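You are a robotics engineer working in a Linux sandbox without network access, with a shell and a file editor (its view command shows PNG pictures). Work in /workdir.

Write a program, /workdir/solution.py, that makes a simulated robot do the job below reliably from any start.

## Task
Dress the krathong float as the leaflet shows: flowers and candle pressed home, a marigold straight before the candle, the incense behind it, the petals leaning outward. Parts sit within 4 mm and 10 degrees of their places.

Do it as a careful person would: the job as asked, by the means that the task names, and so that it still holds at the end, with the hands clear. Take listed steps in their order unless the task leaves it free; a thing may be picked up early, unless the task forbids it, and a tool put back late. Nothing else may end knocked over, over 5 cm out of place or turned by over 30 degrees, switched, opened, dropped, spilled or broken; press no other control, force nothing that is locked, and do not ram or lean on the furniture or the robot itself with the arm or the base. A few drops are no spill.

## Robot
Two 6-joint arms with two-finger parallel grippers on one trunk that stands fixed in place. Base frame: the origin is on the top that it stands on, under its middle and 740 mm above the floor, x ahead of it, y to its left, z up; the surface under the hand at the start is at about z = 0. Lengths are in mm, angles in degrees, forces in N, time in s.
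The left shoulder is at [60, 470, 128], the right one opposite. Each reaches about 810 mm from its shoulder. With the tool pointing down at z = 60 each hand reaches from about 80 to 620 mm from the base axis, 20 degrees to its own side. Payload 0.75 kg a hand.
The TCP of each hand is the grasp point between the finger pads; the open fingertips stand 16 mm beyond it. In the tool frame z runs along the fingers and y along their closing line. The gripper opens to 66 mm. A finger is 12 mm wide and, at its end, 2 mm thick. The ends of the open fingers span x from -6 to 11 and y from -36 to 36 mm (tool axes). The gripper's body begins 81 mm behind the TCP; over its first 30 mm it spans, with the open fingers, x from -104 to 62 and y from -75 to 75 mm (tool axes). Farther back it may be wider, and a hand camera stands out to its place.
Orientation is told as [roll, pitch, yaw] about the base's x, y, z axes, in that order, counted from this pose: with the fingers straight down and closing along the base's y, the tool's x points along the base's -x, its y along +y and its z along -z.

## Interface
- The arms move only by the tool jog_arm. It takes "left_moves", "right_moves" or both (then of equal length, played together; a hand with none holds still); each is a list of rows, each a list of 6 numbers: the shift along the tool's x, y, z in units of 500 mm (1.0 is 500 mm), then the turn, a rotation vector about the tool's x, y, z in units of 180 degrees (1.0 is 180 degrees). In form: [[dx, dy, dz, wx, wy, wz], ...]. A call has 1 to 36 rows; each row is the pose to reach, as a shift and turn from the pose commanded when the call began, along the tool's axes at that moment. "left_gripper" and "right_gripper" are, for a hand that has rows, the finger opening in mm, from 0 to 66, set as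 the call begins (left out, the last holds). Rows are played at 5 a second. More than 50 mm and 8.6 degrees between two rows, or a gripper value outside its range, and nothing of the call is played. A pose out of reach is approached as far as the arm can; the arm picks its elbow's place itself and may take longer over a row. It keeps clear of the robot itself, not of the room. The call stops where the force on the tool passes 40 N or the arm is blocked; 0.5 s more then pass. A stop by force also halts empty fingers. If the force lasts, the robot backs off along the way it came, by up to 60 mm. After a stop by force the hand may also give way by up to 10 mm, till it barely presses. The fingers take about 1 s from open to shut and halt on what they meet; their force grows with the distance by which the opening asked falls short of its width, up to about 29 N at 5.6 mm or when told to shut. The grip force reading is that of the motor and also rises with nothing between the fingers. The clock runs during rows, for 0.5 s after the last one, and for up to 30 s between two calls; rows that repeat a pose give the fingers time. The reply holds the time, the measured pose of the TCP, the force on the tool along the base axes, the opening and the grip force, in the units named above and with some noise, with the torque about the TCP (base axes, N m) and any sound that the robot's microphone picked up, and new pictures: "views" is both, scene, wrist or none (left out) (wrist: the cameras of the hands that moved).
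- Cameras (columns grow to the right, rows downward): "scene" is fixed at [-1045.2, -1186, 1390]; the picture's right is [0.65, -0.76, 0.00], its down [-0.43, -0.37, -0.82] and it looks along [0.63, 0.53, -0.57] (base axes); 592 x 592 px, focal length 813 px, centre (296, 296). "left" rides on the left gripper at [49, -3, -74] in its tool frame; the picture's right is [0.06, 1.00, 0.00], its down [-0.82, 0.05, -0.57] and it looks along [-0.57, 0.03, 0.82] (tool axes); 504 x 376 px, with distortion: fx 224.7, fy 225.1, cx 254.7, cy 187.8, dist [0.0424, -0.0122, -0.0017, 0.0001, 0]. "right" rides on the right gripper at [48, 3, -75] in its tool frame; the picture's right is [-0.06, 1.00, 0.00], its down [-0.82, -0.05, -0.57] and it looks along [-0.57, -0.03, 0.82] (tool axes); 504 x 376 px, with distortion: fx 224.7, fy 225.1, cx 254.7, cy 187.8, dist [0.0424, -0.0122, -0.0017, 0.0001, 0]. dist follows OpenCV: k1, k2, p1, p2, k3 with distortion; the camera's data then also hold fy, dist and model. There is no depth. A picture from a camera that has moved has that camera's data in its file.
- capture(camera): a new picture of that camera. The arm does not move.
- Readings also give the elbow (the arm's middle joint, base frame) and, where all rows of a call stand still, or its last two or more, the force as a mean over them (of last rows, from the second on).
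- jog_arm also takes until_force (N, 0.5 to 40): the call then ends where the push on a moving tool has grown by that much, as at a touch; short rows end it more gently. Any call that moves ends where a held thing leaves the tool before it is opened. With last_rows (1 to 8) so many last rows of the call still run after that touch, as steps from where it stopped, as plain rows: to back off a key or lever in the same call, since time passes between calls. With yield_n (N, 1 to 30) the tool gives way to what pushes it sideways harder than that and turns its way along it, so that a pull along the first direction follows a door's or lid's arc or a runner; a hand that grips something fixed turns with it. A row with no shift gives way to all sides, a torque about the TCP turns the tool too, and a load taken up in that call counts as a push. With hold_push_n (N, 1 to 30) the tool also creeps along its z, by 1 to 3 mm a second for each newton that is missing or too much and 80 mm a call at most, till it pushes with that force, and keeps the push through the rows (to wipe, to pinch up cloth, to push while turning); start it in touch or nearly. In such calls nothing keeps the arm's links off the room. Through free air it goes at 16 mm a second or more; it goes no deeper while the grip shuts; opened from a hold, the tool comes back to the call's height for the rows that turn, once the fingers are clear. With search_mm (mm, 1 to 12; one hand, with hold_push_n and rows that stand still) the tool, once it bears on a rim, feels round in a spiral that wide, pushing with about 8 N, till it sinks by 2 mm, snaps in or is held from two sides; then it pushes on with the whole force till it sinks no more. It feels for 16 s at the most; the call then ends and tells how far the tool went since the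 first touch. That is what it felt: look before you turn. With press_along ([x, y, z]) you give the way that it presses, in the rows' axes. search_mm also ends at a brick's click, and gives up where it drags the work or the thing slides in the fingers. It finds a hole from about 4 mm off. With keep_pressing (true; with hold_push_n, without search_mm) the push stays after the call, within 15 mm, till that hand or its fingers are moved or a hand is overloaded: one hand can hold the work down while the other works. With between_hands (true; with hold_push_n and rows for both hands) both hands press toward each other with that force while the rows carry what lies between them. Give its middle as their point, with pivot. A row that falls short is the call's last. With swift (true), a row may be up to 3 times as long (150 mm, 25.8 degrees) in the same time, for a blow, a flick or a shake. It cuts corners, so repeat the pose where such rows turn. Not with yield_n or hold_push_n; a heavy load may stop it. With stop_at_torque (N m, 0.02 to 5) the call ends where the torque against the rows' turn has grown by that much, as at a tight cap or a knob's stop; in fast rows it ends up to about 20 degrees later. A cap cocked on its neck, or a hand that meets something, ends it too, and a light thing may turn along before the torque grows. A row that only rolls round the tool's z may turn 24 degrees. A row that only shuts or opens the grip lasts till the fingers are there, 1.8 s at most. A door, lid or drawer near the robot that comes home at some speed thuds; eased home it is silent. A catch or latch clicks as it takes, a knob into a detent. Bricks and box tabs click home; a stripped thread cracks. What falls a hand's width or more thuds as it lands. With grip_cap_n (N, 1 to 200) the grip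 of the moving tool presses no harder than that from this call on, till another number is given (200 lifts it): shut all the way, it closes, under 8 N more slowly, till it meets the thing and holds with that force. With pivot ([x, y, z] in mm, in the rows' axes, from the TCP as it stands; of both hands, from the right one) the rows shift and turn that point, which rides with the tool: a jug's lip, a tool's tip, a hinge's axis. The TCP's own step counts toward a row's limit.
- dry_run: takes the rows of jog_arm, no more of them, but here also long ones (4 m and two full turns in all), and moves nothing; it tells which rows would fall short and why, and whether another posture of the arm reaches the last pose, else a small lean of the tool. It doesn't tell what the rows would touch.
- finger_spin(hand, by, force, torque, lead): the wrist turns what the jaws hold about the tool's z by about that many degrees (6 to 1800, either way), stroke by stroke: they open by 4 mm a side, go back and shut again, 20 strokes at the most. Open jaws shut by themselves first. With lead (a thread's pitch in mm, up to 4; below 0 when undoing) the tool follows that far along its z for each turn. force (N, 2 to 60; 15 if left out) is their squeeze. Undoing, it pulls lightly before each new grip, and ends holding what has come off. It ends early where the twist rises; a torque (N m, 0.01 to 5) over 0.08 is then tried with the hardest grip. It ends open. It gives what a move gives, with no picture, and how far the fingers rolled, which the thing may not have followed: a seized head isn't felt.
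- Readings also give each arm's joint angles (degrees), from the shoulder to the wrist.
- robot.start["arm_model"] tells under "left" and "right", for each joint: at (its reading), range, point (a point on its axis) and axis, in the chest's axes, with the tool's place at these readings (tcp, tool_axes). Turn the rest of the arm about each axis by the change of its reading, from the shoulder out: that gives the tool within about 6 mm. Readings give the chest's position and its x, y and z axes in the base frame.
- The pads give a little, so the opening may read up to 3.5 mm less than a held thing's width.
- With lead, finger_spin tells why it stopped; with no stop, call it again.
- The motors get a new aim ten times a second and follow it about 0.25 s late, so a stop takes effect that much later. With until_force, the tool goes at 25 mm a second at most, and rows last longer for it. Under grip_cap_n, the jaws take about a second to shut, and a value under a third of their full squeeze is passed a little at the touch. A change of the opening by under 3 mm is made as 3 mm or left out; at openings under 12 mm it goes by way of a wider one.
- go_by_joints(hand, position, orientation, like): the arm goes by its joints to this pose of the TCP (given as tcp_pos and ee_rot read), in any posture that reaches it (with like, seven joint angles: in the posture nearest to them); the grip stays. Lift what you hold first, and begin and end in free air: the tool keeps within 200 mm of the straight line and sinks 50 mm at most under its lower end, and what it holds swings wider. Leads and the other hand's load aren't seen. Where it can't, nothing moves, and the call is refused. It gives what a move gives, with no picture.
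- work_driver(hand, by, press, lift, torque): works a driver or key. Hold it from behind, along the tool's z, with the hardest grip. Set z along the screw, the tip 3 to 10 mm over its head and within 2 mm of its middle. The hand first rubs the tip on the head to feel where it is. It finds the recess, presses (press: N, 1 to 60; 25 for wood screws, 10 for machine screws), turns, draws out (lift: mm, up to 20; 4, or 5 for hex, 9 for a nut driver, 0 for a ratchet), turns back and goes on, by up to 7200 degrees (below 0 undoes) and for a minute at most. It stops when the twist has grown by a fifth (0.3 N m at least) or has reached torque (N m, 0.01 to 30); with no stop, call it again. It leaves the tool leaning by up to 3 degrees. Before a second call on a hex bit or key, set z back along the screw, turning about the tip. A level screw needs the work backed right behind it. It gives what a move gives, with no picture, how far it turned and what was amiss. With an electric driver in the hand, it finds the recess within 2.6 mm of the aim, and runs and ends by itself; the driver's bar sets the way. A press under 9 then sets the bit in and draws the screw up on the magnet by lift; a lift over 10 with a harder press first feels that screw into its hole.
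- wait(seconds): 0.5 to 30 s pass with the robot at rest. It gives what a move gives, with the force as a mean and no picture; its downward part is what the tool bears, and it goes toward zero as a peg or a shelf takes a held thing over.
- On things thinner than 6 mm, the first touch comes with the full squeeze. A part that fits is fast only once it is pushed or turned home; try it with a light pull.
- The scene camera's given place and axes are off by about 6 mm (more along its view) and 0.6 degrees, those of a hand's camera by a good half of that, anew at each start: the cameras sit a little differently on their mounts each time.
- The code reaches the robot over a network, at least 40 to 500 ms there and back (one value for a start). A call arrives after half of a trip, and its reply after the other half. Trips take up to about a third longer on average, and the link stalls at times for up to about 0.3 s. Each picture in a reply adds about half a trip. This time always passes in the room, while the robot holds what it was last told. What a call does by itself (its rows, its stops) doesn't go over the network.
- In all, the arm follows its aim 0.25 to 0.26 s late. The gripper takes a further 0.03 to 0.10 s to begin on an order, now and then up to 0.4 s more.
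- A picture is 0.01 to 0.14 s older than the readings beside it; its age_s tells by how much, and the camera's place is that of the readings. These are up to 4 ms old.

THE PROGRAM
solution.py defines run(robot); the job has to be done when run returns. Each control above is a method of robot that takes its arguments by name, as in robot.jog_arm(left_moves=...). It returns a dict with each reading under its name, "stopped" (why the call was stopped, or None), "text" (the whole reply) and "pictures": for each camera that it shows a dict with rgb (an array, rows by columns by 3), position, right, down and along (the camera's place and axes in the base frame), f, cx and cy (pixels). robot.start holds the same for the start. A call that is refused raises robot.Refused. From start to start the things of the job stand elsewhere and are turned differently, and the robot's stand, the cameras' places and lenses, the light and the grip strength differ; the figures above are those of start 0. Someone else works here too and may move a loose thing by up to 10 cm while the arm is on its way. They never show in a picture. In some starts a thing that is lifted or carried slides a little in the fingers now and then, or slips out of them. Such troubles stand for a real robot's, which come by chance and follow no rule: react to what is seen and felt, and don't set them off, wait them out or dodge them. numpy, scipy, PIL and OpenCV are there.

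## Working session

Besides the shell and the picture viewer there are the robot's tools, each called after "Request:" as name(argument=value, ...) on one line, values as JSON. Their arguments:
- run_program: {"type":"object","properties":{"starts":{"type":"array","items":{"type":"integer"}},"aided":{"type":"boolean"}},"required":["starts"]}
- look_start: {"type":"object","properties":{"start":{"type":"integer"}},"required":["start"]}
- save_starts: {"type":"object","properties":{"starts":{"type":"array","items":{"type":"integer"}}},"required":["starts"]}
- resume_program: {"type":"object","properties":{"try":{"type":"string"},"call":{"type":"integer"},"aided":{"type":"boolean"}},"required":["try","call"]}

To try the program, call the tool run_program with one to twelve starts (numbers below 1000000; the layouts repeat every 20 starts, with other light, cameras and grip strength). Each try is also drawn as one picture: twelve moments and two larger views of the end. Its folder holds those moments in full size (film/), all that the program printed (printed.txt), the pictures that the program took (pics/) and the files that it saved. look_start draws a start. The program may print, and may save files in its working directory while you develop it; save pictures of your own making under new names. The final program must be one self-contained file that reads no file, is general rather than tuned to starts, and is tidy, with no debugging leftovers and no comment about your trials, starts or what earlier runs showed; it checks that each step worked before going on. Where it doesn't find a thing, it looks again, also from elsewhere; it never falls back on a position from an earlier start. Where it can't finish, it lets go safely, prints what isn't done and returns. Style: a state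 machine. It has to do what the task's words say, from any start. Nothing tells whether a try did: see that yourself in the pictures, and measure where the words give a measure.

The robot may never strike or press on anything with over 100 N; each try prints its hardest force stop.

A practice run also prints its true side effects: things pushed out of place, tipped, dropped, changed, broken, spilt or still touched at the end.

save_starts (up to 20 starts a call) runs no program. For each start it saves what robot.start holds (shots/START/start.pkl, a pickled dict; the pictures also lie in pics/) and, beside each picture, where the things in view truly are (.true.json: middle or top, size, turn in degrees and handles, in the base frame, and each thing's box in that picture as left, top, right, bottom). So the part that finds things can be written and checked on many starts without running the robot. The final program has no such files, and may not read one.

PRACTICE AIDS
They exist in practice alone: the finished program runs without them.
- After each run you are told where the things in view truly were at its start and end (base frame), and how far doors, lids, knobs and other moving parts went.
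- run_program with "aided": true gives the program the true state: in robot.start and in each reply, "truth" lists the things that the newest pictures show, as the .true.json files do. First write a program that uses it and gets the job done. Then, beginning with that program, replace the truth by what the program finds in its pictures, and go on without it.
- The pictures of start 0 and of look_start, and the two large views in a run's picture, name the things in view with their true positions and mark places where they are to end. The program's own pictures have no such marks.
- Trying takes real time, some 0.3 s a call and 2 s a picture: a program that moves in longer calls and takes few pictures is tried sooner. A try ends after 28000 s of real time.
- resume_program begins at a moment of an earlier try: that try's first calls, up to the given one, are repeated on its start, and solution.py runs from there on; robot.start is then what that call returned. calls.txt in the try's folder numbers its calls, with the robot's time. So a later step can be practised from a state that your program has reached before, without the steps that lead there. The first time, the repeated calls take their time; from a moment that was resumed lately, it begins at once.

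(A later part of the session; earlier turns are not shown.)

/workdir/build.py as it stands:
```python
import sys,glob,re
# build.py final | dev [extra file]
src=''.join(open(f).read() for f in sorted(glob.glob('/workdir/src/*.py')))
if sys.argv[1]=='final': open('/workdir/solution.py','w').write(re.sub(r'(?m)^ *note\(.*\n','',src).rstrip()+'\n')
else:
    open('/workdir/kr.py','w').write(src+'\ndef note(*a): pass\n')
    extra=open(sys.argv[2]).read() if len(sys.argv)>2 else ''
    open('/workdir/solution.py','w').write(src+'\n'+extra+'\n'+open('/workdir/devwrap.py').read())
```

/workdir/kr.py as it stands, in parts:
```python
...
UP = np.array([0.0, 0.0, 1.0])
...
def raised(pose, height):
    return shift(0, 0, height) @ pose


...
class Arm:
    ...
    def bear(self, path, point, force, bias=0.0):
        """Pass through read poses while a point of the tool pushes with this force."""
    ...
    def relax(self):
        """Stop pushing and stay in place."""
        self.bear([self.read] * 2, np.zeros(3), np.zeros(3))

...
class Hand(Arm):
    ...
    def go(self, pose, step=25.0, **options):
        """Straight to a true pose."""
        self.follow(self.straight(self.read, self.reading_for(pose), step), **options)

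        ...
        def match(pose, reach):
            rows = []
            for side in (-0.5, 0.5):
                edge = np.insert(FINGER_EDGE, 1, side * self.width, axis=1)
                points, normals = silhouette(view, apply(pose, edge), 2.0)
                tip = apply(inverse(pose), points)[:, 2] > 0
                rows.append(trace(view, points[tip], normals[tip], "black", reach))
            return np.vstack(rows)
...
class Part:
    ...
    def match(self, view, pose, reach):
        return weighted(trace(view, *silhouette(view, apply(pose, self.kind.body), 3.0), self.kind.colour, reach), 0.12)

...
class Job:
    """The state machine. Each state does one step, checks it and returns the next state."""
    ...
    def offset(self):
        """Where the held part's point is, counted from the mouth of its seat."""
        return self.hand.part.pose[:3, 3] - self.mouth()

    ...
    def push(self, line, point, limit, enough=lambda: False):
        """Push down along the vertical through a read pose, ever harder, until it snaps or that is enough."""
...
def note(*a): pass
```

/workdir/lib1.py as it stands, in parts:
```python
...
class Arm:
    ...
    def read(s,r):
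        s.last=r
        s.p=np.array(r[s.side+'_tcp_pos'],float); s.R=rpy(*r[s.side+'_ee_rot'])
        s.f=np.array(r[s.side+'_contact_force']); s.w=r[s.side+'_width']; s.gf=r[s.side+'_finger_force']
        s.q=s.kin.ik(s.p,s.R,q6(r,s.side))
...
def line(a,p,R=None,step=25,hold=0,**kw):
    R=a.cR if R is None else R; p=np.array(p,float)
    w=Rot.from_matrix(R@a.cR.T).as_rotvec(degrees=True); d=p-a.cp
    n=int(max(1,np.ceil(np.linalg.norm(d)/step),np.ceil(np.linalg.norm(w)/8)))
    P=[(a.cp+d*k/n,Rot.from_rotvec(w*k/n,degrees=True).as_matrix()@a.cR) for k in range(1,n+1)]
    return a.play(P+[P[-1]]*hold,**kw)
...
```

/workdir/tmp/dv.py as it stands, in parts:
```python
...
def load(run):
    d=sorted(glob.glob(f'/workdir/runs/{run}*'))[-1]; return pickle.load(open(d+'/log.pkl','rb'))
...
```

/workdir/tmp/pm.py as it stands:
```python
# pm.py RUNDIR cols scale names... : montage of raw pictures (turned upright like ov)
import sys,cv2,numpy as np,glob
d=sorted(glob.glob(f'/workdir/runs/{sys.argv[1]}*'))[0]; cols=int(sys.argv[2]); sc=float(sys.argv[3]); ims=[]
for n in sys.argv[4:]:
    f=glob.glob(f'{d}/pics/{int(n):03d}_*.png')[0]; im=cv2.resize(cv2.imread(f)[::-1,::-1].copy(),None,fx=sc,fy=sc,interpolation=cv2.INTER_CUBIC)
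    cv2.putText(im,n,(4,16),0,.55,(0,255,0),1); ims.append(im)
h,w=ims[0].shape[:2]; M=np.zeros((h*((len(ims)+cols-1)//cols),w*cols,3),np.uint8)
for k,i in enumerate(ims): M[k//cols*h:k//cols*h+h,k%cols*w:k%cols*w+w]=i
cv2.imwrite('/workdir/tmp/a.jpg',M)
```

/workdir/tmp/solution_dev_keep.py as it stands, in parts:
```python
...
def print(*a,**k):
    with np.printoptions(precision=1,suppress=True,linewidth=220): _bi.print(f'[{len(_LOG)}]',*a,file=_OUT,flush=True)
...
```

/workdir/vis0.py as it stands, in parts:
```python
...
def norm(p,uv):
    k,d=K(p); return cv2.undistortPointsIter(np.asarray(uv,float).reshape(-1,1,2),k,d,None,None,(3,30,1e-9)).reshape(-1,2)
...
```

View /workdir/tmp/a.jpg

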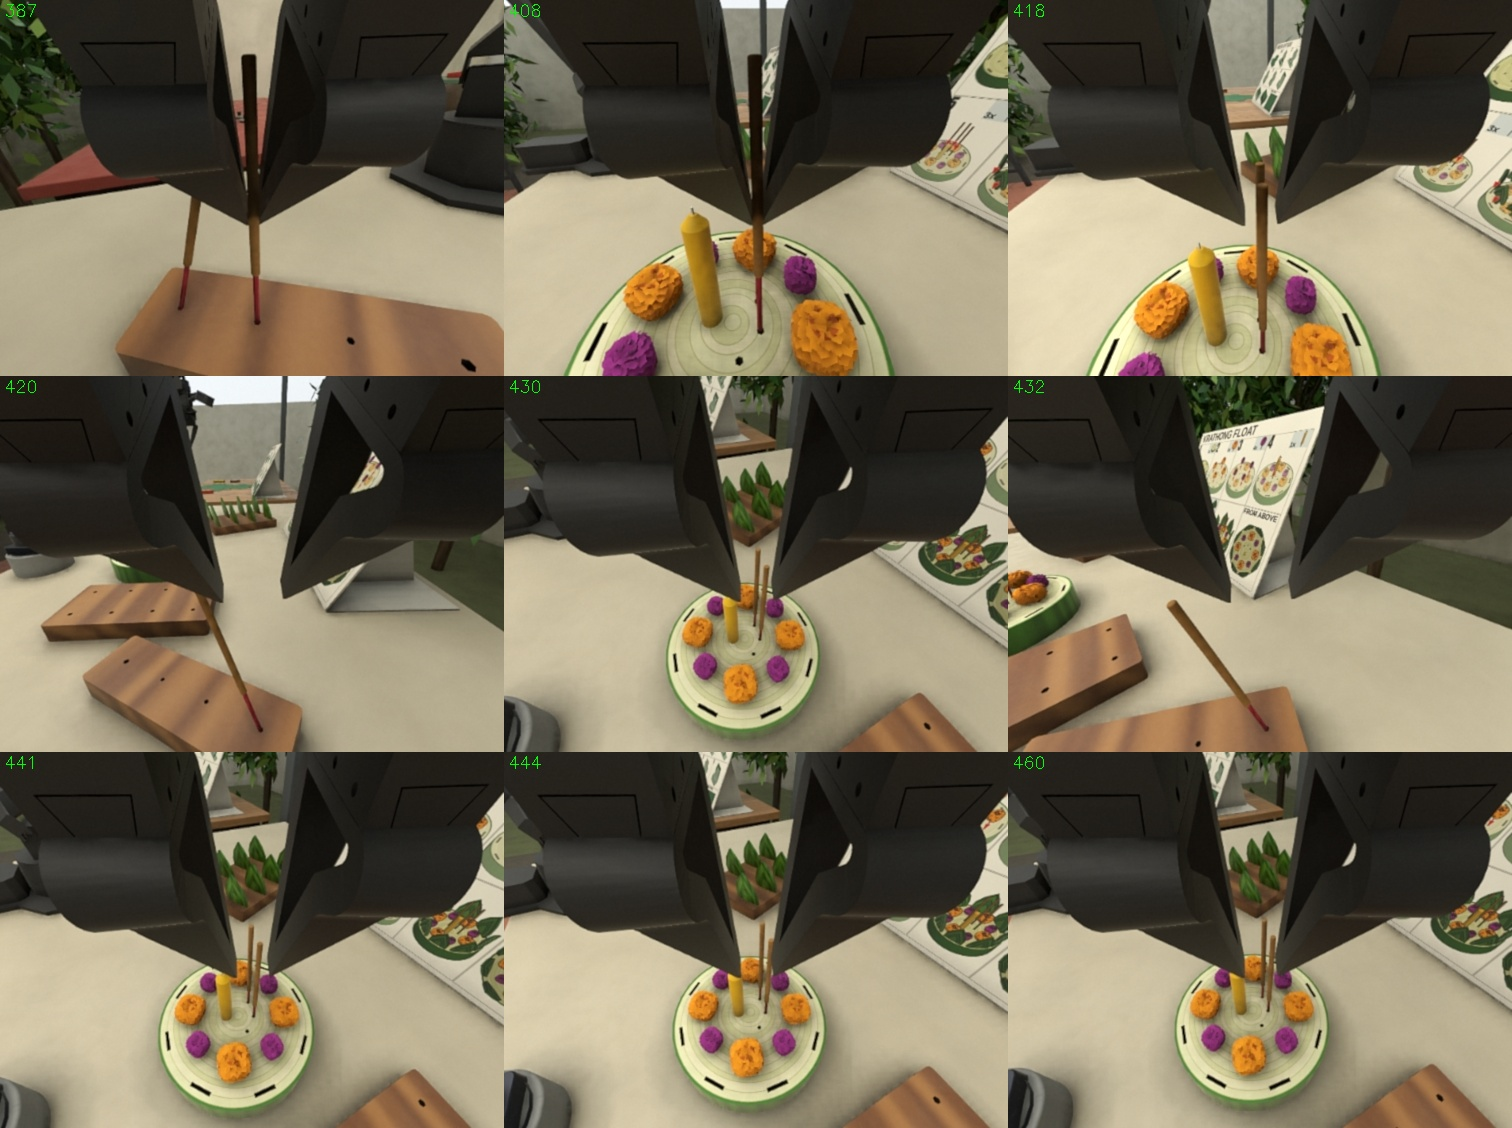

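```bash
cd /workdir && ls runs/066_start717/pics | grep png | tr '\n' ' ' | cut -c1-2000 | tr ' ' '\n' | awk -F_ '$1>=290 && $1<=400{printf $1" "}'; python - <<'E'
import json,glob
for f in sorted(glob.glob('/workdir/runs/066_start717/pics/*_right.json')):
    n=int(f.split('/')[-1][:3])
    if 290<n<425:
        j=json.load(open(f)); print(n,j['position'],j['along'])
E
```

```text
295 297 305 307 310 319 323 328 332 334 338 347 351 357 361 363 366 377 380 387 391 393 396 295 [127.6, -52.0, 139.5] [0.879, 0.3373, -0.337]
297 [179.4, -207.6, 139.9] [0.9428, -0.0678, -0.3264]
305 [267.3, -141.6, 153.5] [-0.067, 0.9215, -0.3825]
307 [266.9, -140.0, 127.8] [-0.0581, 0.9232, -0.3798]
310 [266.9, -138.8, 118.2] [-0.0544, 0.9194, -0.3896]
319 [268.9, -135.3, 141.8] [-0.064, 0.9097, -0.4103]
323 [321.8, -214.5, 168.6] [0.0243, -0.9333, -0.3582]
328 [323.3, -214.5, 131.9] [0.0095, -0.9368, -0.3496]
332 [319.6, -22.6, 167.1] [-0.8904, 0.2321, -0.3916]
334 [317.6, -23.9, 157.7] [-0.8927, 0.2554, -0.3712]
338 [318.0, -23.3, 146.8] [-0.8909, 0.2616, -0.3713]
347 [318.1, -23.6, 170.7] [-0.8817, 0.2475, -0.4019]
351 [380.6, -228.8, 216.3] [-0.1797, -0.8851, -0.4292]
357 [388.2, -242.3, 154.1] [-0.2002, -0.8909, -0.4078]
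361 [288.4, -71.5, 200.3] [-0.2233, 0.8465, -0.4833]
363 [289.5, -71.0, 188.0] [-0.2104, 0.8427, -0.4957]
366 [290.2, -68.1, 177.6] [-0.2082, 0.8405, -0.5002]
377 [291.6, -65.1, 197.3] [-0.2176, 0.8266, -0.5191]
380 [431.4, -250.0, 214.6] [-0.201, -0.8802, -0.4298]
387 [425.3, -261.8, 154.6] [-0.1869, -0.8973, -0.3998]
391 [253.0, -91.1, 200.6] [0.1702, 0.8473, -0.5031]
393 [254.9, -90.1, 184.1] [0.1607, 0.8653, -0.4749]
396 [255.9, -87.3, 175.2] [0.1598, 0.862, -0.481]
402 [257.4, -84.2, 195.8] [0.1575, 0.8597, -0.4859]
404 [255.2, -90.6, 185.5] [0.1577, 0.8591, -0.4869]
408 [255.6, -87.0, 173.5] [0.1582, 0.853, -0.4972]
418 [258.6, -82.9, 195.9] [0.152, 0.8386, -0.5232]
420 [453.1, -452.3, 211.7] [-0.0324, 0.8954, -0.4441]
```

```bash
cd /workdir && python tmp/pm.py 066_start717 3 1 323 328 351 357 380 387 && python - <<'E'
import cv2,numpy as np,glob
a=cv2.imread('/workdir/tmp/a.jpg')
ims=[cv2.imread(f) for f in sorted(glob.glob('/workdir/runs/066_start717/film/*.png'))[-3:]]
print(ims[0].shape)
b=np.hstack([cv2.resize(i,(504,int(504*i.shape[0]/i.shape[1]))) for i in ims])
cv2.imwrite('/workdir/tmp/a.jpg',np.vstack([a,b]))
E
```

```text
(400, 640, 3)
```

View /workdir/tmp/a.jpg

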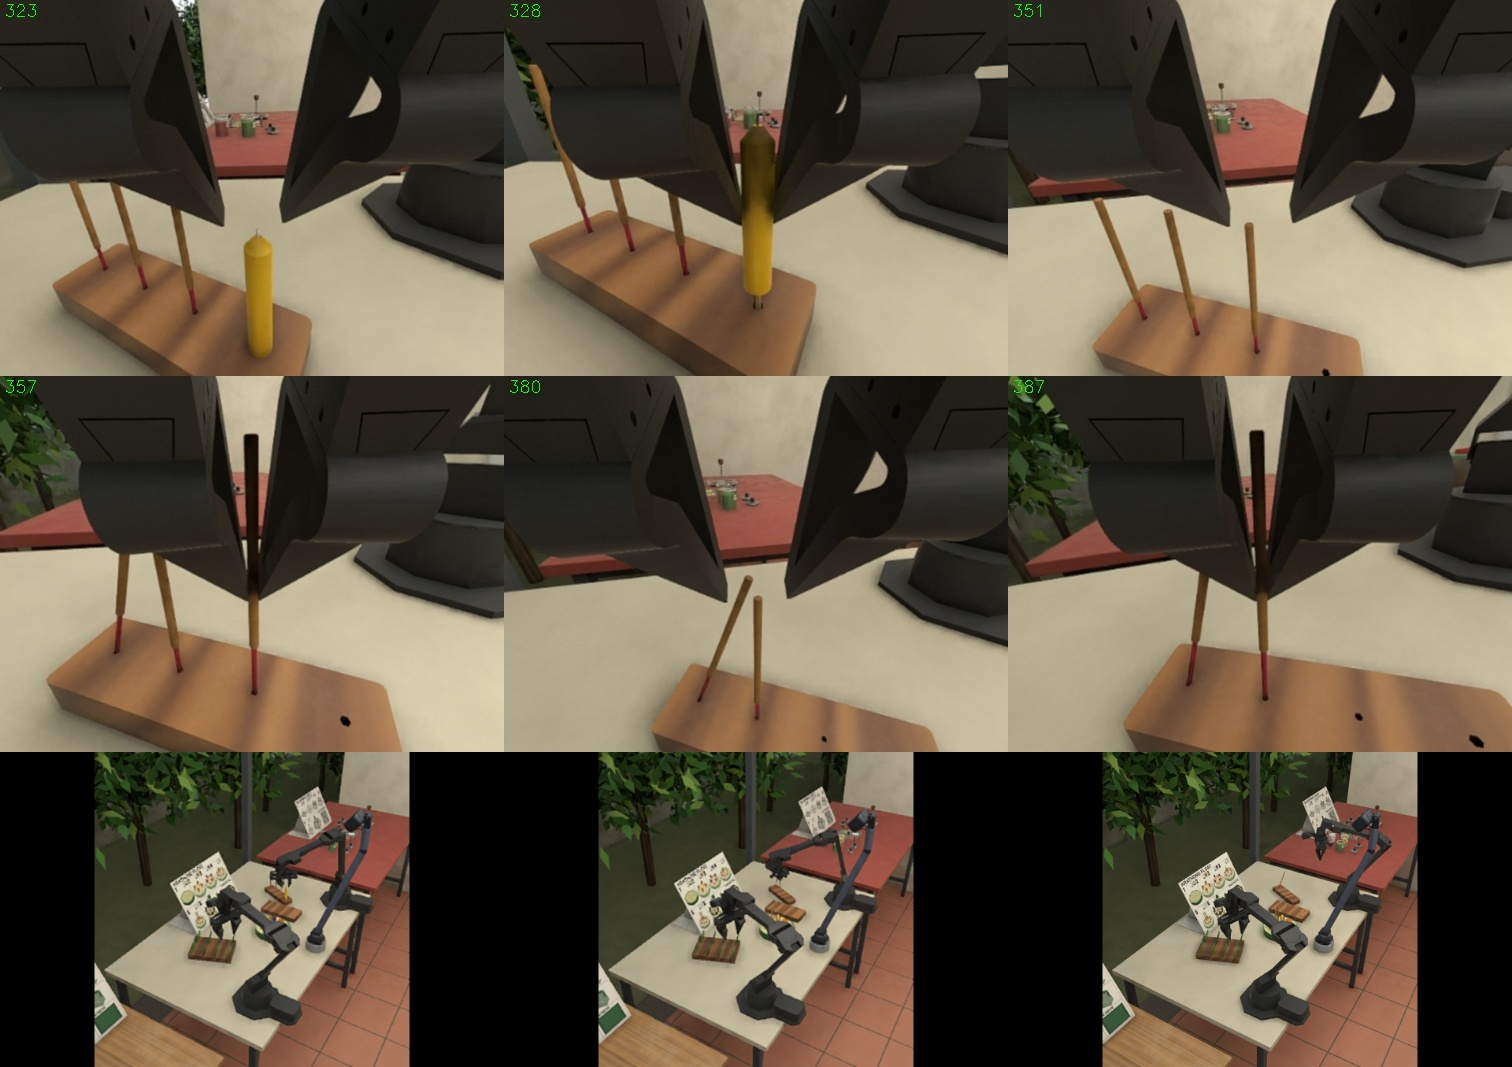

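```bash
cd /workdir && cat > tmp/ps.py <<'E'
# ps.py RUN.. : per snapping part, the last commanded force and reading
import sys,glob,re,numpy as np,collections
rows=[]
for pre in sys.argv[1:]:
  for d in sorted(glob.glob(f'/workdir/runs/{pre}*')):
    try: T=open(d+'/notes.txt').read().split('\n')
    except: continue
    kind=None; out=[]; seq=[]; st=None
    for l in T+['[0] == end']:
        m=re.match(r'\[\d+\] (\w+) pick cost',l)
        if m: kind=m[1]
        if '] == ' in l:
            if seq and kind in('marigold','amaranth','candle'): out.append(f"{kind[0].upper() if st=='push_down' else kind[0]}{seq[-1][0]}/{seq[-1][1]:.0f}{'' if seq[-1][2] else '!'}")
            seq=[]; st=l.split('== ')[1]
        m=re.match(r'\[\d+\] press (\d+) \[.*?\] \[(.*?)\] (True|False)',l)
        if m: seq.append((int(m[1]),np.linalg.norm([float(x) for x in m[2].split()]),m[3]=='True'))
        if 'TROUBLE' in l and 'stopped' in l: out.append('STOP:'+l.split('stopped:')[1][:30]+'@'+st)
    print(d.split('/')[-1],' '.join(out))
E
python tmp/ps.py 051 052 062 065 067 | cut -c1-170
```

```text
051_start120 m15/20 m7/12 m11/12 m15/18 a7/8 a15/15 a7/10 a7/11 c7/12
051_start121 m23/22 m11/14 m11/18 m27/25 a7/10 a7/14 a11/14 a7/13 c11/18
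051_start122 m23/22 m27/30 m19/27 m7/13 a7/9 a7/12 a7/12 a7/9 c7/10
051_start123 m11/12 m7/13 m15/19 m7/11 a7/13 a7/13 a7/10 a7/10 c11/15
051_start124 m19/21 m27/27 m11/15 m11/15 a7/7 a11/13 a7/7 a7/12 c15/14
051_start125 m31/28 m27/29 m11/16 m7/10 a15/17 a11/14 a7/11 a7/9 c15/17
051_start126 m31/30 m27/30 m15/21 m15/17 a7/10 a7/11 a7/5 c7/14
051_start127 m7/13 m23/28 m15/18 m35/31 a7/8 a7/11 a7/11 a7/5 c15/17
051_start136 m11/17 m19/26 m23/22 m15/24 a7/13 a7/14 a7/8 c11/17
051_start139 m15/19 m11/13 m23/29 m15/16 a7/9 a7/9 a7/11 a11/13 c11/11
051_start140 m27/29 m15/16 m15/23 m7/14 a7/9 a7/7 a7/6 a7/10 c15/17
051_start159 m15/18 m27/27 m19/22 m7/13 a7/9 a15/16 a7/10 a7/7 c7/12
052_start128 m23/26 m23/26 m15/15 m7/13 a15/19 a11/14 a7/9 a7/10 c15/18
052_start129 m23/24 m35/33 m15/23 m23/29 a7/11 a7/14 a15/14 a7/7 c11/17
052_start130 m7/8 m15/19 m7/16 m7/16 a7/11 a7/10 a7/15 c7/14
052_start131 m19/21 m23/21 m19/22 m15/20 a7/12 a7/14 a7/15 c11/14
052_start132 m19/23 m15/25 m11/20 m15/18 a7/12 a7/14 a7/14 a7/8 c15/16
052_start133 m27/29 m23/31 m19/20 m15/24 a7/11 a7/12 a7/10 a7/8 c11/17
052_start134 m7/13 m19/19 m23/21 m23/25 a7/13 a7/12 a7/8 a7/11 c15/20
052_start135 m27/28 m31/29 m23/26 m19/28 a11/10 a7/13 a11/10 a7/9 c15/17
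052_start137 m15/16 m19/22 m15/21 m15/25 a7/10 a7/9 a11/13 c11/16
052_start138 m19/23 m11/15 m19/26 m15/17 a7/13 a7/12 a7/13 a7/9 c11/14
052_start143 m11/13 m15/18 m15/21 m7/14 a7/14 a7/7 a7/6 c15/15
052_start156 m15/23 m19/26 m15/16 m7/14 a7/16 a7/15 a7/14 a7/10 c7/14
062_start131 m19/20 m23/24 m23/23 m15/20 a7/13 a7/13 a7/13 c7/10
062_start141 m15/19 m7/16 m11/19 m27/30 a7/9 a15/17 a7/13 a7/13 c7/13
062_start142 m19/20 m11/14 m7/15 m7/15 a7/8 a7/9 a7/9 a7/11 c11/15
062_start144 m15/17 m11/16 m19/21 m7/10 a7/10 a11/14 a7/10 a7/9 c7/12
062_start145 m27/26 m15/18 m7/13 m15/16 a7/9 a11/14 a7/9 a7/8 c11/13
062_start146 m31/32 m23/24 m23/22 m19/23 a7/14 a11/14 a7/8 c11/17
062_start147 m7/10 m7/12 m19/23 m7/14 a7/11 a15/16 a7/11 a7/12 c15/16
062_start148 m23/26 m7/11 m11/18 m15/22 a7/8 a7/6 a11/15 a7/6 c11/15
062_start149 m27/30 m15/16 m15/23 m15/22 a7/12 a7/13 a11/13 a11/10 c11/15
062_start150 m27/26 m15/22 m15/25 m19/25 a7/15 a7/12 a7/14 a7/9 c7/14
062_start179 m11/16 m15/16 m15/27 m23/30 a7/10 a15/23 a7/12 a7/10 c11/17
062_start180 m11/16 m19/22 m11/19 m7/12 a11/15 a7/19 a7/9 a7/11 c19/19
065_start151 m23/24 m27/25 m11/15 m15/24 a7/13 a7/12 a11/11 c7/13
065_start152 m19/23 m11/17 m19/26 m23/26 a7/10 a7/13 a7/14 a7/7 c15/17
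065_start153 m15/16 m23/26 m15/22 m19/18 a7/14 a7/10 a7/9 a7/13 c11/14
065_start154 m23/26 m23/24 m15/20 m7/13 a7/8 a7/14 a11/15 c11/13
065_start155 m15/16 m19/20 m11/15 m15/20 a7/10 a11/13 a7/12 a11/13 c15/18
065_start157 m15/16 m7/15 m11/17 m19/20 a7/11 a7/7 a7/8 a11/13 c7/14
065_start158 m27/27 m19/26 m11/15 m19/26 a7/8 a7/13 a7/7 a7/8 c15/17
065_start162 m19/19 m23/26 m19/27 m15/21 a7/9 a7/4 a7/8 a7/11 c11/16
065_start163 m15/16 m31/33 m19/23 m11/19 a11/19 a7/10 a7/7 c7/14
065_start176 m35/32 m7/13 m23/26 m31/31 a7/10 a7/13 a7/8 c7/14
065_start199 m11/13 m19/22 m11/19 m19/24 a15/15 a7/15 a7/8 a7/8 c11/17
065_start702 m35/30 m11/16 m15/21 m15/23 a7/10 a7/9 a7/12 a7/11 c7/15
067_start713 m11/13 m27/28 m11/17 m11/18 a7/10 a7/7 a7/7 a7/12 c7/15
067_start714 m19/20 m19/21 m31/30 m7/13 a7/13 a11/12 a7/12 a7/7 c15/17
067_start717 m27/29 m19/27 m11/17 m19/24 a7/12 a7/9 a7/7 c7/14
067_start719 m15/16 m27/27 m19/23 m15/18 a7/8 a11/11 a7/8 a7/11 c7/11
```

```bash
cd /workdir && cat runs/066_start719/printed.txt; python - <<'E'
L=[l.split() for l in open('/workdir/runs/066_start719/calls.txt') if l[0].isdigit()]
s='';t0=0
for l in L[:260]:
    t=float(l[1]); s+=(f' [{l[0]}]' if l[3]=='capture' else f' {t-t0:.1f}'); t0=t
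print(s)
E
ls runs/066_start719/pics | grep png | awk -F_ '$1<300{printf $1" "}'
```

```text
 3.9 2.8 [3] 3.3 [5] 2.0 [7] 3.9 [9] 4.6 [11] 3.9 [13] 3.7 [15] 3.4 [17] 4.1 [19] 2.3 2.0 [22] 2.7 [24] 2.8 [26] 2.4 [28] 4.2 [30] 3.8 [32] 3.8 [34] 4.1 [36] 3.3 [38] 4.1 [40] 2.9 [42] 6.0 [44] 2.3 1.2 4.0 1.2 1.2 3.8 [51] 7.2 [53] 1.9 2.0 2.0 1.9 7.1 [59] 2.2 [61] 2.1 1.6 [64] 2.2 1.2 2.0 1.2 1.2 1.2 1.3 1.4 1.8 [74] 5.4 [76] 1.9 2.0 1.7 1.8 3.0 [82] 1.9 [84] 2.3 1.6 [87] 2.3 1.2 1.2 1.4 1.3 1.2 1.1 1.2 1.2 1.4 1.4 1.8 [100] 3.2 [102] 2.0 2.0 1.6 1.8 6.1 [108] 2.1 [110] 2.3 1.6 [113] 2.1 1.2 1.2 1.4 1.2 1.2 1.1 1.3 1.1 1.2 1.3 1.2 1.7 5.2 [128] 4.7 [130] 2.5 [132] 2.6 1.6 [135] 2.4 1.2 1.2 1.4 1.2 1.2 1.2 1.1 1.2 1.2 1.4 1.3 1.9 [149] 5.9 [151] 1.9 2.0 2.2 1.8 3.1 [157] 1.8 [159] 2.4 1.6 [162] 2.4 1.2 1.2 1.3 1.2 1.4 1.2 1.2 1.4 1.8 [173] 3.3 [175] 1.3 1.7 1.8 2.2 1.8 6.8 [182] 3.1 [184] 2.2 1.6 [187] 2.3 1.2 1.3 2.2 1.2 1.2 1.4 1.8 [196] 7.1 [198] 1.9 2.2 1.8 1.9 5.1 [204] 2.4 [206] 2.5 1.6 [209] 2.2 1.2 1.1 2.0 1.2 1.2 1.4 1.8 [218] 6.7 [220] 2.0 1.8 1.5 2.3 3.8 [226] 2.1 [228] 2.2 1.7 [231] 2.3 1.3 1.1 1.2 1.4 1.2 1.1 1.4 1.8 [241] 3.4 [243] 1.3 1.6 2.2 1.7 2.0 5.7 [250] 2.2 [252] 2.7 1.6 [255] 2.5 1.2 1.2 1.4 1.2
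000 000 000 004 006 009 011 014 016 019 021 024 027 030 032 035 037 040 042 045 047 050 052 055 064 067 075 077 080 092 095 102 104 107 122 124 132 134 137 154 156 159 162 177 180 186 188 192 204 206 214 216 219 229 231 238 240 243 253 255 262 264 267 278 280 287 290 293 
```

```bash
cd /workdir && cat tmp/fin.py; cat > tmp/fz.py <<'E'
import sys,glob,pickle,numpy as np,collections
Z=collections.defaultdict(list)
for pre in sys.argv[1:]:
  for d in sorted(glob.glob(f'/workdir/runs/{pre}*')):
    L=pickle.load(open(d+'/log.pkl','rb')); best={}
    for r in L[len(L)//2:]:
        for t in r.get('truth') or []:
            if 'marigold' in t['name'] or 'amaranth' in t['name']: best[t['name'],t.get('id')]=t
        if r.get('truth'): last=r['truth']
    for r in L[len(L)*3//4:]:
        ts=[t for t in r.get('truth') or [] if 'marigold' in t['name']]
        if len(ts)==4: print(d.split('/')[-1],[t['middle'][2] for t in ts],[t['size'] for t in ts][0]); break
E
python tmp/fz.py 065 067 2>&1 | cut -c1-150
```

```text
# fin.py RUN: for a dev run, the worst truth error of every part in the slice frame, from all late views; snaps heard
import sys,glob,pickle,numpy as np
def R(a): a=np.radians(a); return np.array([[np.cos(a),-np.sin(a)],[np.sin(a),np.cos(a)]])
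for d in sorted(glob.glob(f'/workdir/runs/{sys.argv[1]}*')):
    L=pickle.load(open(d+'/log.pkl','rb'))
    snaps=sum(e.get('text','').count('snap') for e in L)
    fmax=max(np.linalg.norm(e[k]) for e in L for k in ('left_contact_force','right_contact_force') if k in e)
    names={x['name'] for e in L for x in e.get('truth',[])}
    seen={}
    for e in [e for e in L if e.get('truth') and e['call']=='capture'][-30:]:
        t=e['truth']; s=[x for x in t if 'slice' in x['name']]
        if not s: continue
        s=s[0]
        for x in t:
            p=R(-s['yaw'])@(np.array(x['centre'][:2])-s['centre'][:2])
            if np.linalg.norm(p)>100 or x is s or x['centre'][2]>88: continue
            a=np.degrees(np.arctan2(p[1],p[0]))
            if 'flower' in x['name']: k=round(a/45)%8; seen[x['name'][0],k]=(np.linalg.norm(p-R(45*k)@[53,0]),x['centre'][2],x['tilt'])
            if 'candle' in x['name']: seen['c',0]=(np.linalg.norm(p-[0,-13]),x['centre'][2],x['tilt'])
    print(d[-8:],'snaps',snaps,'Fmax',round(fmax),' '.join(f'{k[0]}{k[1]}:{v[0]:.1f}/{v[1]:.0f}/{v[2]}' for k,v in sorted(seen.items())))
print(names)
```

```bash
cd /workdir && cat > tmp/fz.py <<'E'
import sys,glob,pickle,numpy as np,collections
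for pre in sys.argv[1:]:
  for d in sorted(glob.glob(f'/workdir/runs/{pre}*')):
    L=pickle.load(open(d+'/log.pkl','rb'))
    for r in L[len(L)*3//4:]:
        ts=[t for t in r.get('truth') or [] if 'marigold' in t['name']]
        if len(ts)==4: print(d.split('/')[-1],[(t['centre'][2],t['tilt']) for t in ts]); break
print(ts[0])
E
python tmp/fz.py 065 067 062 2>&1 | cut -c1-250
```

```text
{'name': 'marigold flower', 'centre': [178.0, 124.0, 38.0], 'size': [32.0, 32.0, 44.0], 'yaw': -149.0, 'tilt': 0, 'foot_top_z': [16.0, 60.0]}
```

```bash
cd /workdir && for r in 051 052 062 065 067; do python tmp/fin.py $r | grep -v "^{" | grep -o "m[0-9]:[0-9.]*/[0-9]*/[0-9]*" | awk -F/ '{print $2"/"$3}'; done | sort | uniq -c; python tmp/pm.py 066_start719 4 0.75 137 154 156 159 162 177 204 278
```

```text
    116 38/0
```

View /workdir/tmp/a.jpg

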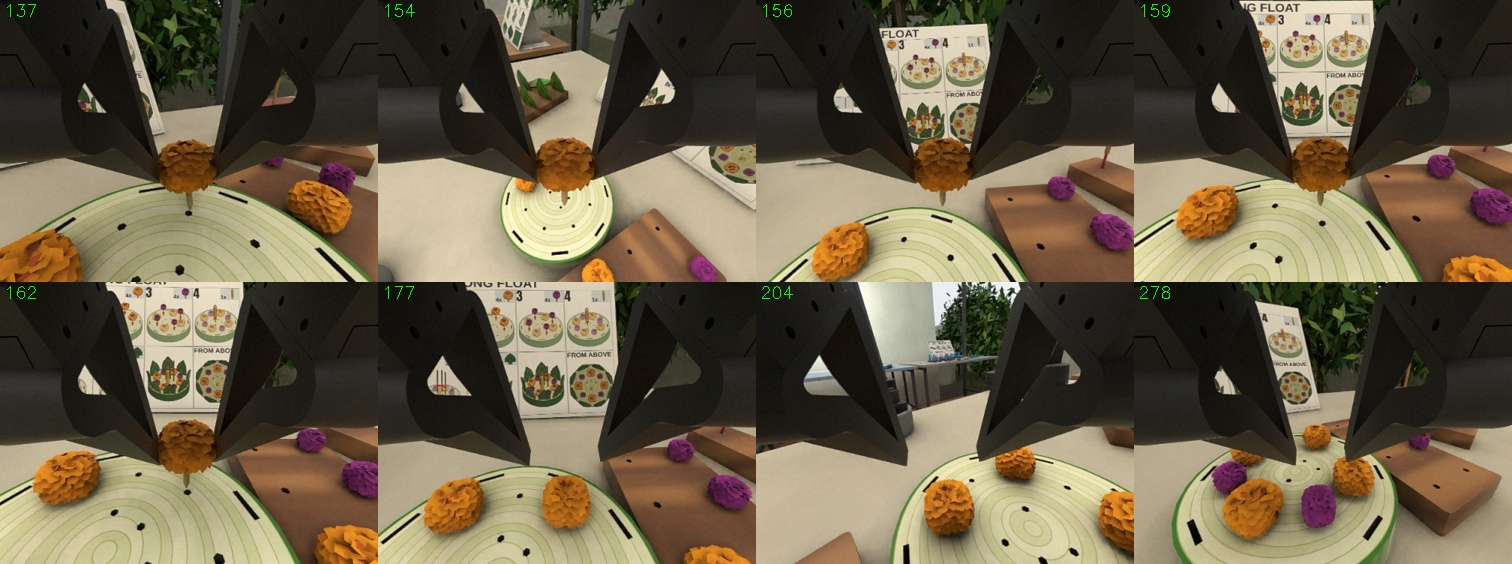

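```bash
cd /workdir && cat > tmp/x_push.py <<'E'
def _press(self):
    if self.kind.snaps:
        self.push(self.line, self.hand.part.local[:3, 3], 7 if self.kind.name!='amaranth' else 3)
        return self.release
    return _oldpress(self)
_press.__name__='press'
_oldpress=Job.press; Job.press=_press
_oldchoose=Job.choose
def _choose(self):
    s=_oldchoose(self)
    return None if self.kind.name=='incense' else s
_choose.__name__='choose'
Job.choose=_choose
E
python build.py dev tmp/x_push.py
```

```text
(no output)
```

Request:
run_program(starts=[719,176,127,129], aided=true)

```text
start 719: the program ran to its end; ended at 641 s after 367 calls; force stops 0; side effects: none; picture: runs/068_start719/film.png
truly, at the start (base frame, mm): banana trunk slice middle [360.0, 90.0, 18.0], turned -121.0 degrees; folded leaf petal middle [244.0, 347.0, 50.0], turned -69.0 degrees; folded leaf petal middle [276.0, 263.0, 50.0], turned -69.0 degrees; folded leaf petal middle [298.0, 368.0, 50.0], turned -69.0 degrees; folded leaf petal middle [330.0, 284.0, 50.0], turned -69.0 degrees; folded leaf petal middle [352.0, 389.0, 50.0], turned -69.0 degrees; folded leaf petal middle [384.0, 305.0, 50.0], turned -69.0 degrees; folded leaf petal middle [411.0, 397.0, 28.0], turned -68.0 degrees; folded leaf petal middle [438.0, 326.0, 50.0], turned -69.0 degrees; incense stick middle [350.0, -291.0, 74.0], turned -71.0 degrees; incense stick middle [397.0, -275.0, 74.0], turned -71.0 degrees; incense stick middle [445.0, -259.0, 74.0], turned -71.0 degrees; marigold flower middle [223.0, -119.0, 28.0], turned -87.0 degrees; globe amaranth flower middle [226.0, -174.0, 27.0], turned -87.0 degrees; marigold flower middle [277.0, -116.0, 28.0], turned -87.0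 degrees; globe amaranth flower middle [280.0, -171.0, 27.0], turned -87.0 degrees
truly, at the end (base frame, mm): banana trunk slice middle [262.0, 17.0, 18.0], turned -122.0 degrees; folded leaf petal middle [244.0, 347.0, 50.0], turned -69.0 degrees; folded leaf petal middle [276.0, 263.0, 50.0], turned -69.0 degrees; folded leaf petal middle [298.0, 368.0, 50.0], turned -69.0 degrees; folded leaf petal middle [330.0, 284.0, 50.0], turned -69.0 degrees; folded leaf petal middle [352.0, 389.0, 50.0], turned -69.0 degrees; folded leaf petal middle [384.0, 305.0, 50.0], turned -69.0 degrees; folded leaf petal middle [411.0, 397.0, 28.0], turned -68.0 degrees; folded leaf petal middle [438.0, 326.0, 50.0], turned -69.0 degrees; incense stick middle [349.0, -291.0, 74.0], turned -71.0 degrees; incense stick middle [397.0, -275.0, 74.0], turned -71.0 degrees; incense stick middle [444.0, -259.0, 74.0], turned -71.0 degrees; marigold flower middle [291.0, 62.0, 38.0], turned -153.0 degrees; globe amaranth flower middle [314.0, 29.0, 37.0], turned 164.0 degrees; marigold flower middle [234.0, -28.0, 38.0], turned 67.0 degrees; globe amaranth flower middle [274.0, -34.0, 37.0], turned -1.0 degrees
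[367] Not done: 3 x incense not set in the slice.
[367] Not done: 8 x petal not set in the slice.

start 176: the program ran to its end; ended at 572 s after 355 calls; force stops 0; side effects: none; picture: runs/068_start176/film.png
truly, at the start (base frame, mm): banana trunk slice middle [230.0, -2.0, 18.0], turned -7.0 degrees; folded leaf petal middle [284.0, 389.0, 50.0], turned -115.0 degrees; folded leaf petal middle [247.0, 308.0, 50.0], turned -115.0 degrees; folded leaf petal middle [337.0, 365.0, 50.0], turned -115.0 degrees; folded leaf petal middle [299.0, 283.0, 50.0], turned -115.0 degrees; folded leaf petal middle [390.0, 340.0, 50.0], turned -115.0 degrees; folded leaf petal middle [352.0, 259.0, 50.0], turned -115.0 degrees; folded leaf petal middle [404.0, 234.0, 50.0], turned -115.0 degrees; incense stick middle [377.0, -355.0, 74.0], turned -100.0 degrees; incense stick middle [426.0, -364.0, 74.0], turned -100.0 degrees; incense stick middle [476.0, -372.0, 74.0], turned -100.0 degrees; marigold flower middle [190.0, -173.0, 28.0], turned -79.0 degrees; globe amaranth flower middle [200.0, -227.0, 27.0], turned -79.0 degrees; marigold flower middle [244.0, -163.0, 28.0], turned -79.0 degrees; globe amaranth flower middle [254.0, -217.0, 27.0], turned -79.0 degrees; marigold flower middle [298.0, -153.0, 28.0], turned -79.0 degrees
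truly, at the end (base frame, mm): banana trunk slice middle [233.0, 1.0, 18.0], turned -7.0 degrees; folded leaf petal middle [284.0, 389.0, 50.0], turned -115.0 degrees; folded leaf petal middle [247.0, 308.0, 50.0], turned -115.0 degrees; folded leaf petal middle [337.0, 365.0, 50.0], turned -115.0 degrees; folded leaf petal middle [299.0, 283.0, 50.0], turned -115.0 degrees; folded leaf petal middle [390.0, 340.0, 50.0], turned -115.0 degrees; folded leaf petal middle [352.0, 259.0, 50.0], turned -115.0 degrees; folded leaf petal middle [442.0, 316.0, 50.0], turned -115.0 degrees; folded leaf petal middle [404.0, 234.0, 50.0], turned -115.0 degrees; incense stick middle [377.0, -355.0, 74.0], turned -100.0 degrees; incense stick middle [426.0, -364.0, 74.0], turned -100.0 degrees; incense stick middle [476.0, -372.0, 74.0], turned -100.0 degrees; marigold flower middle [239.0, 53.0, 38.0], turned 104.0 degrees; globe amaranth flower middle [191.0, -32.0, 37.0], turned 114.0 degrees; marigold flower middle [226.0, -52.0, 38.0], turned -140.0 degrees; globe amaranth flower middle [265.0, -41.0, 37.0], turned 137.0 degrees
[355] Not done: 3 x incense not set in the slice.
[355] Not done: 8 x petal not set in the slice.

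start 127: the program ran to its end; ended at 594 s after 357 calls; force stops 0; side effects: none; picture: runs/068_start127/film.png
truly, at the start (base frame, mm): banana trunk slice middle [326.0, 93.0, 18.0], turned 166.0 degrees; folded leaf petal middle [258.0, 414.0, 50.0], turned -105.0 degrees; folded leaf petal middle [235.0, 327.0, 50.0], turned -105.0 degrees; folded leaf petal middle [314.0, 399.0, 50.0], turned -105.0 degrees; folded leaf petal middle [291.0, 312.0, 50.0], turned -105.0 degrees; folded leaf petal middle [370.0, 384.0, 50.0], turned -105.0 degrees; folded leaf petal middle [347.0, 297.0, 50.0], turned -105.0 degrees; folded leaf petal middle [426.0, 369.0, 50.0], turned -105.0 degrees; folded leaf petal middle [403.0, 282.0, 50.0], turned -105.0 degrees; incense stick middle [335.0, -301.0, 74.0], turned -69.0 degrees; incense stick middle [381.0, -283.0, 74.0], turned -69.0 degrees; marigold flower middle [271.0, -130.0, 28.0], turned -85.0 degrees; globe amaranth flower middle [275.0, -185.0, 27.0], turned -85.0 degrees; marigold flower middle [326.0, -126.0, 28.0], turned -85.0 degrees; globe amaranth flower middle [330.0, -181.0, 27.0], turned -85.0 degrees; marigold flower middle [380.0, -121.0, 28.0], turned -85.0 degrees
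truly, at the end (base frame, mm): banana trunk slice middle [257.0, 14.0, 18.0], turned 164.0 degrees; folded leaf petal middle [258.0, 414.0, 50.0], turned -105.0 degrees; folded leaf petal middle [235.0, 327.0, 50.0], turned -105.0 degrees; folded leaf petal middle [314.0, 399.0, 50.0], turned -105.0 degrees; folded leaf petal middle [291.0, 312.0, 50.0], turned -105.0 degrees; folded leaf petal middle [370.0, 384.0, 50.0], turned -105.0 degrees; folded leaf petal middle [347.0, 297.0, 50.0], turned -105.0 degrees; folded leaf petal middle [426.0, 369.0, 50.0], turned -105.0 degrees; folded leaf petal middle [403.0, 282.0, 50.0], turned -105.0 degrees; incense stick middle [337.0, -300.0, 74.0], turned -70.0 degrees; incense stick middle [383.0, -282.0, 74.0], turned -70.0 degrees; incense stick middle [430.0, -265.0, 74.0], turned -70.0 degrees; marigold flower middle [272.0, 65.0, 38.0], turned 111.0 degrees; globe amaranth flower middle [283.0, -32.0, 37.0], turned -170.0 degrees; marigold flower middle [242.0, -36.0, 38.0], turned 161.0 degrees; globe amaranth flower middle [303.0, 40.0, 37.0], turned 104.0 degrees
[357] Not done: 3 x incense not set in the slice.
[357] Not done: 8 x petal not set in the slice.

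start 129: the program ran to its end; ended at 624 s after 360 calls; force stops 0; side effects: none; picture: runs/068_start129/film.png
truly, at the start (base frame, mm): banana trunk slice middle [207.0, 30.0, 18.0], turned 23.0 degrees; folded leaf petal middle [203.0, 334.0, 50.0], turned -101.0 degrees; folded leaf petal middle [186.0, 245.0, 50.0], turned -101.0 degrees; folded leaf petal middle [260.0, 323.0, 50.0], turned -101.0 degrees; folded leaf petal middle [243.0, 234.0, 50.0], turned -101.0 degrees; folded leaf petal middle [317.0, 312.0, 50.0], turned -101.0 degrees; folded leaf petal middle [300.0, 224.0, 50.0], turned -101.0 degrees; folded leaf petal middle [374.0, 302.0, 50.0], turned -101.0 degrees; folded leaf petal middle [357.0, 213.0, 50.0], turned -101.0 degrees; incense stick middle [201.0, -312.0, 74.0], turned -91.0 degrees; incense stick middle [251.0, -313.0, 74.0], turned -91.0 degrees; incense stick middle [301.0, -313.0, 74.0], turned -91.0 degrees; marigold flower middle [179.0, -183.0, 28.0], turned -74.0 degrees; globe amaranth flower middle [194.0, -236.0, 27.0], turned -74.0 degrees; marigold flower middle [232.0, -168.0, 28.0], turned -74.0 degrees; globe amaranth flower middle [247.0, -221.0, 27.0], turned -74.0 degrees
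truly, at the end (base frame, mm): banana trunk slice middle [205.0, 25.0, 18.0], turned 24.0 degrees; folded leaf petal middle [203.0, 334.0, 50.0], turned -101.0 degrees; folded leaf petal middle [186.0, 245.0, 50.0], turned -101.0 degrees; folded leaf petal middle [260.0, 323.0, 50.0], turned -101.0 degrees; folded leaf petal middle [243.0, 234.0, 50.0], turned -101.0 degrees; folded leaf petal middle [317.0, 312.0, 50.0], turned -101.0 degrees; folded leaf petal middle [300.0, 224.0, 50.0], turned -101.0 degrees; folded leaf petal middle [374.0, 302.0, 50.0], turned -101.0 degrees; folded leaf petal middle [357.0, 213.0, 50.0], turned -101.0 degrees; incense stick middle [201.0, -311.0, 74.0], turned -91.0 degrees; incense stick middle [251.0, -312.0, 74.0], turned -91.0 degrees; incense stick middle [301.0, -313.0, 74.0], turned -91.0 degrees; marigold flower middle [253.0, 47.0, 38.0], turned 126.0 degrees; globe amaranth flower middle [155.0, 44.0, 37.0], turned -178.0 degrees; marigold flower middle [227.0, -23.0, 38.0], turned 63.0 degrees; globe amaranth flower middle [186.0, -25.0, 37.0], turned 50.0 degrees
[360] Not done: 3 x incense not set in the slice.
[360] Not done: 8 x petal not set in the slice.
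```

```bash
cd /workdir && python tmp/ps.py 068; cat > tmp/pz.py <<'E'
# truth height of the newest flower at each inspect
import sys,glob,pickle,re,numpy as np
for d in sorted(glob.glob(f'/workdir/runs/{sys.argv[1]}*')):
    L=pickle.load(open(d+'/log.pkl','rb')); out=[]
    for r in L:
        if r['call']=='capture' and 'inspect' in r['tag']:
            s=[t for t in r['truth'] if 'slice' in t['name']][0]
            ts=[t for t in r['truth'] if 'flower' in t['name'] and np.hypot(*(np.array(t['centre'])-s['centre'])[:2])<70]
            out.append(''.join(f"{t['name'][0]}{t['centre'][2]:.0f}/{t['tilt']}" for t in ts if t['centre'][2]!=(38 if t['name'][0]=='m' else 37) or t['tilt']) or '-')
    print(d[-8:],' '.join(out))
E
python tmp/pz.py 068; grep -A9 PUSH runs/068_start719/notes.txt | cut -c1-150 | head -40
```

```text
068_start127 m7/10! M11/14 m7/14! M27/27 m7/15 m7/14! M31/34 A7/10 A11/11 A15/17 A7/8 c7/8! C15/20
068_start129 m7/11! M19/19 m7/11! M27/27 m7/11! M23/22 m7/14! M31/28 A11/15 A11/10 A11/12 A11/11 c7/12! C15/16
068_start176 m7/11! M31/28 m7/11 m7/11! M31/34 m7/13! M31/27 A11/13 A7/9 A11/11 c7/12! C15/16
068_start719 m7/8! M15/18 m7/8! M27/30 m7/13! M27/23 m7/12! M19/19 A7/9 A11/11 A11/13 A15/16 c7/11! C15/15
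start127 m39/0 - m39/0 - - m39/0 - g38/0 - - - g38/0 - - - - -
start129 - - m39/0 - - - m39/0 - - - - - g38/0 - g38/0 - - -
start176 m39/0 - - - - m39/0 - - - - - - g38/0 - - -
start719 m39/0 - - - - - m39/0 - - - g38/0 - - - g38/0 - - -
[74] PUSH 0.3
[76] agree 288.5 83 83 7 0 0.0
[76] slice [248.1  24.1] -122.0 trim [1.2 0.1 0.1] n 273 doubt [0.3, 0.31, 0.17, 0.26, 0.21, 0.11]
[78] creep [ 1.2 -0.6 -0.5] left over [-0.8 -0.8 -4. ]
[79] press 7 [-1.  -0.9 -0.3 -0.3  0.2 -0.1] [-2.2 -5.2  7.3] False None
[80] press 11 [-0.7 -1.7 -1.2 -0.3  0.2 -0.1] [-0.3 -0.3 12.5] False None
[81] press 15 [-0.6 -1.3 -1.6 -0.2  0.3 -0.1] [ 2.1  4.  17.5] True None
[84] == inspect
[86] agree 233.0 75 75 5 0 0.0
[86] slice [247.5  24.3] -122.0 trim [1.1 0.1 0.1] n 246 doubt [0.54, 0.54, 0.33, 0.31, 0.27, 0.18]
--
[108] PUSH 0.0
[110] agree 267.0 56 56 10 0 0.0
[110] slice [246.5  21.8] -121.5 trim [ 2.5 -0.4  0.3] n 223 doubt [0.3, 0.26, 0.31, 0.21, 0.24, 0.08]
[112] creep [ 1.   0.3 -0.6] left over [-0.5 -0.3 -2.4]
[113] press 7 [ 0.   0.1 -0.1  0.2  0.4 -0.2] [ 2.1  6.5 11.5] False None
[114] press 11 [ 0.   0.1 -0.2  0.3  0.4 -0.3] [ 1.1  3.  13.4] False None
[115] press 15 [-0.1 -0.3 -0.2  0.2  0.4 -0.3] [-0.1 -3.1 14.7] False None
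[116] press 19 [-0.4 -0.4 -0.3  0.1  0.6 -0.4] [ 1.6  5.6 22. ] False None
[117] press 23 [-0.3 -0.5 -0.3  0.2  0.5 -0.4] [ 0.1  1.9 22.8] False None
[118] press 27 [ 0.1 -0.2 -1.2  0.3  0.5 -0.3] [ 2.2  9.3 28.4] True None
--
[145] PUSH 0.0
[147] agree 294.0 73 73 7 0 0.0
[147] slice [248.2  21.6] -121.9 trim [ 1.  -0.3 -0. ] n 289 doubt [0.37, 0.3, 0.23, 0.26, 0.34, 0.1]
[149] creep [ 1.7 -0.4 -0. ] left over [-0.1  0.7 -2.2]
[150] press 7 [-0.4 -0.2  0.  -0.1  0.2 -0. ] [-2.9 -6.8  3.3] False None
[151] press 11 [ 0.1  1.  -0.2  0.2  0.1 -0.1] [ 2.7  1.9 10.3] False None
[152] press 15 [ 0.1  0.7 -0.3  0.1  0.2 -0.1] [ 1.6  1.  12.7] False None
[153] press 19 [ 0.2  0.5 -0.4  0.4  0.6 -0.4] [ 0.  -3.2 15.9] False None
[154] press 23 [ 0.5  0.5 -0.6  0.3  0.5 -0.4] [-0.8 -3.  20.5] False None
[155] press 27 [ 0.6 -0.1 -1.1  0.2  0.6 -0.4] [ 0.2 -0.4 23. ] True None
--
[183] PUSH 0.0
[185] agree 348.5 76 76 7 0 0.0
[185] slice [248.2  21.6] -121.9 trim [1.9 0.1 0.4] n 363 doubt [0.34, 0.34, 0.4, 0.27, 0.26, 0.11]
[187] creep [ 1.4  0.1 -0.4] left over [-0.6 -1.5 -2.4]
[188] press 7 [-0.2  0.  -0.2 -0.   0.2 -0.1] [-1.  -4.7  7.6] False None
[189] press 11 [-0.2  0.2 -0.3  0.   0.4 -0.1] [-0.4 -5.2 11. ] False None
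[190] press 15 [-0.1  0.4 -0.4  0.1  0.4 -0.2] [ 0.1 -4.8 14.8] False None
```

```bash
cd /workdir && cat > tmp/x_stop.py <<'E'
_N=[0]
def _tr(self,tag):
    self.robot.capture(camera='right'); t=_LOG[-1]['truth']
    note('TRUTH',tag,[(x['name'][0],x['centre'],x['tilt']) for x in t if 'slice' in x['name'] or 'marigold' in x['name'] and x['centre'][2]>30])
def _press(self):
    hand=self.hand; point=hand.part.local[:3,3]; _N[0]+=1
    self.push(self.line, point, 35)
    _tr(self,'snapped %s'%hand.snapped)
    if _N[0] in (1,):      # push on to a force stop
        try:
            for f in (35,39,43,47,51): hand.bear([raised(self.line,hand.read[2,3]-self.line[2,3])]*2,point,-f*UP); note('more',f,hand.force)
        except Trouble as t:
            note('STOP',t,hand.reply['text'][:900],self.offset()); _tr(self,'after stop'); raise
    if _N[0] in (2,):      # lift a snapped one
        hand.relax()
        for h in (3,5,10,25):
            hand.go(raised(hand.pose,h),10,touching=True); note('lift',h,hand.force,self.offset(),[l for l in hand.reply['text'].split('\n') if 'hear' in l]); _tr(self,'lift')
        hand.snapped=False
        return self.carry
    return self.release
_press.__name__='press'
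Job.press=_press
_oldchoose=Job.choose
def _choose(self):
    s=_oldchoose(self); _tr(self,'choose')
    return None if self.kind.name!='marigold' else s
_choose.__name__='choose'
Job.choose=_choose
E
python build.py dev tmp/x_stop.py; python - <<'E'
import pickle,glob,collections,re
C=collections.Counter()
for d in sorted(glob.glob('/workdir/runs/06[2578]*/log.pkl')):
    for r in pickle.load(open(d,'rb')):
        for l in r.get('text','').split('\n'):
            if 'hear' in l or 'sound' in l: C[re.sub(r'[\d.]+','#',l)[:100],r['call'],r['tag'].split('<')[-1]]+=1
for k,v in C.most_common(30): print(v,k)
E
```

```text
245 ('heard: snap', 'jog_arm', 'press')
33 ('heard: snap', 'jog_arm', 'push_down')
8 ('heard: snap', 'jog_arm', 'sink')
2 ('heard: snap', 'jog_arm', '_press')
1 ('heard: pop', 'jog_arm', 'release')
1 ('heard: snap', 'jog_arm', 'release')
```

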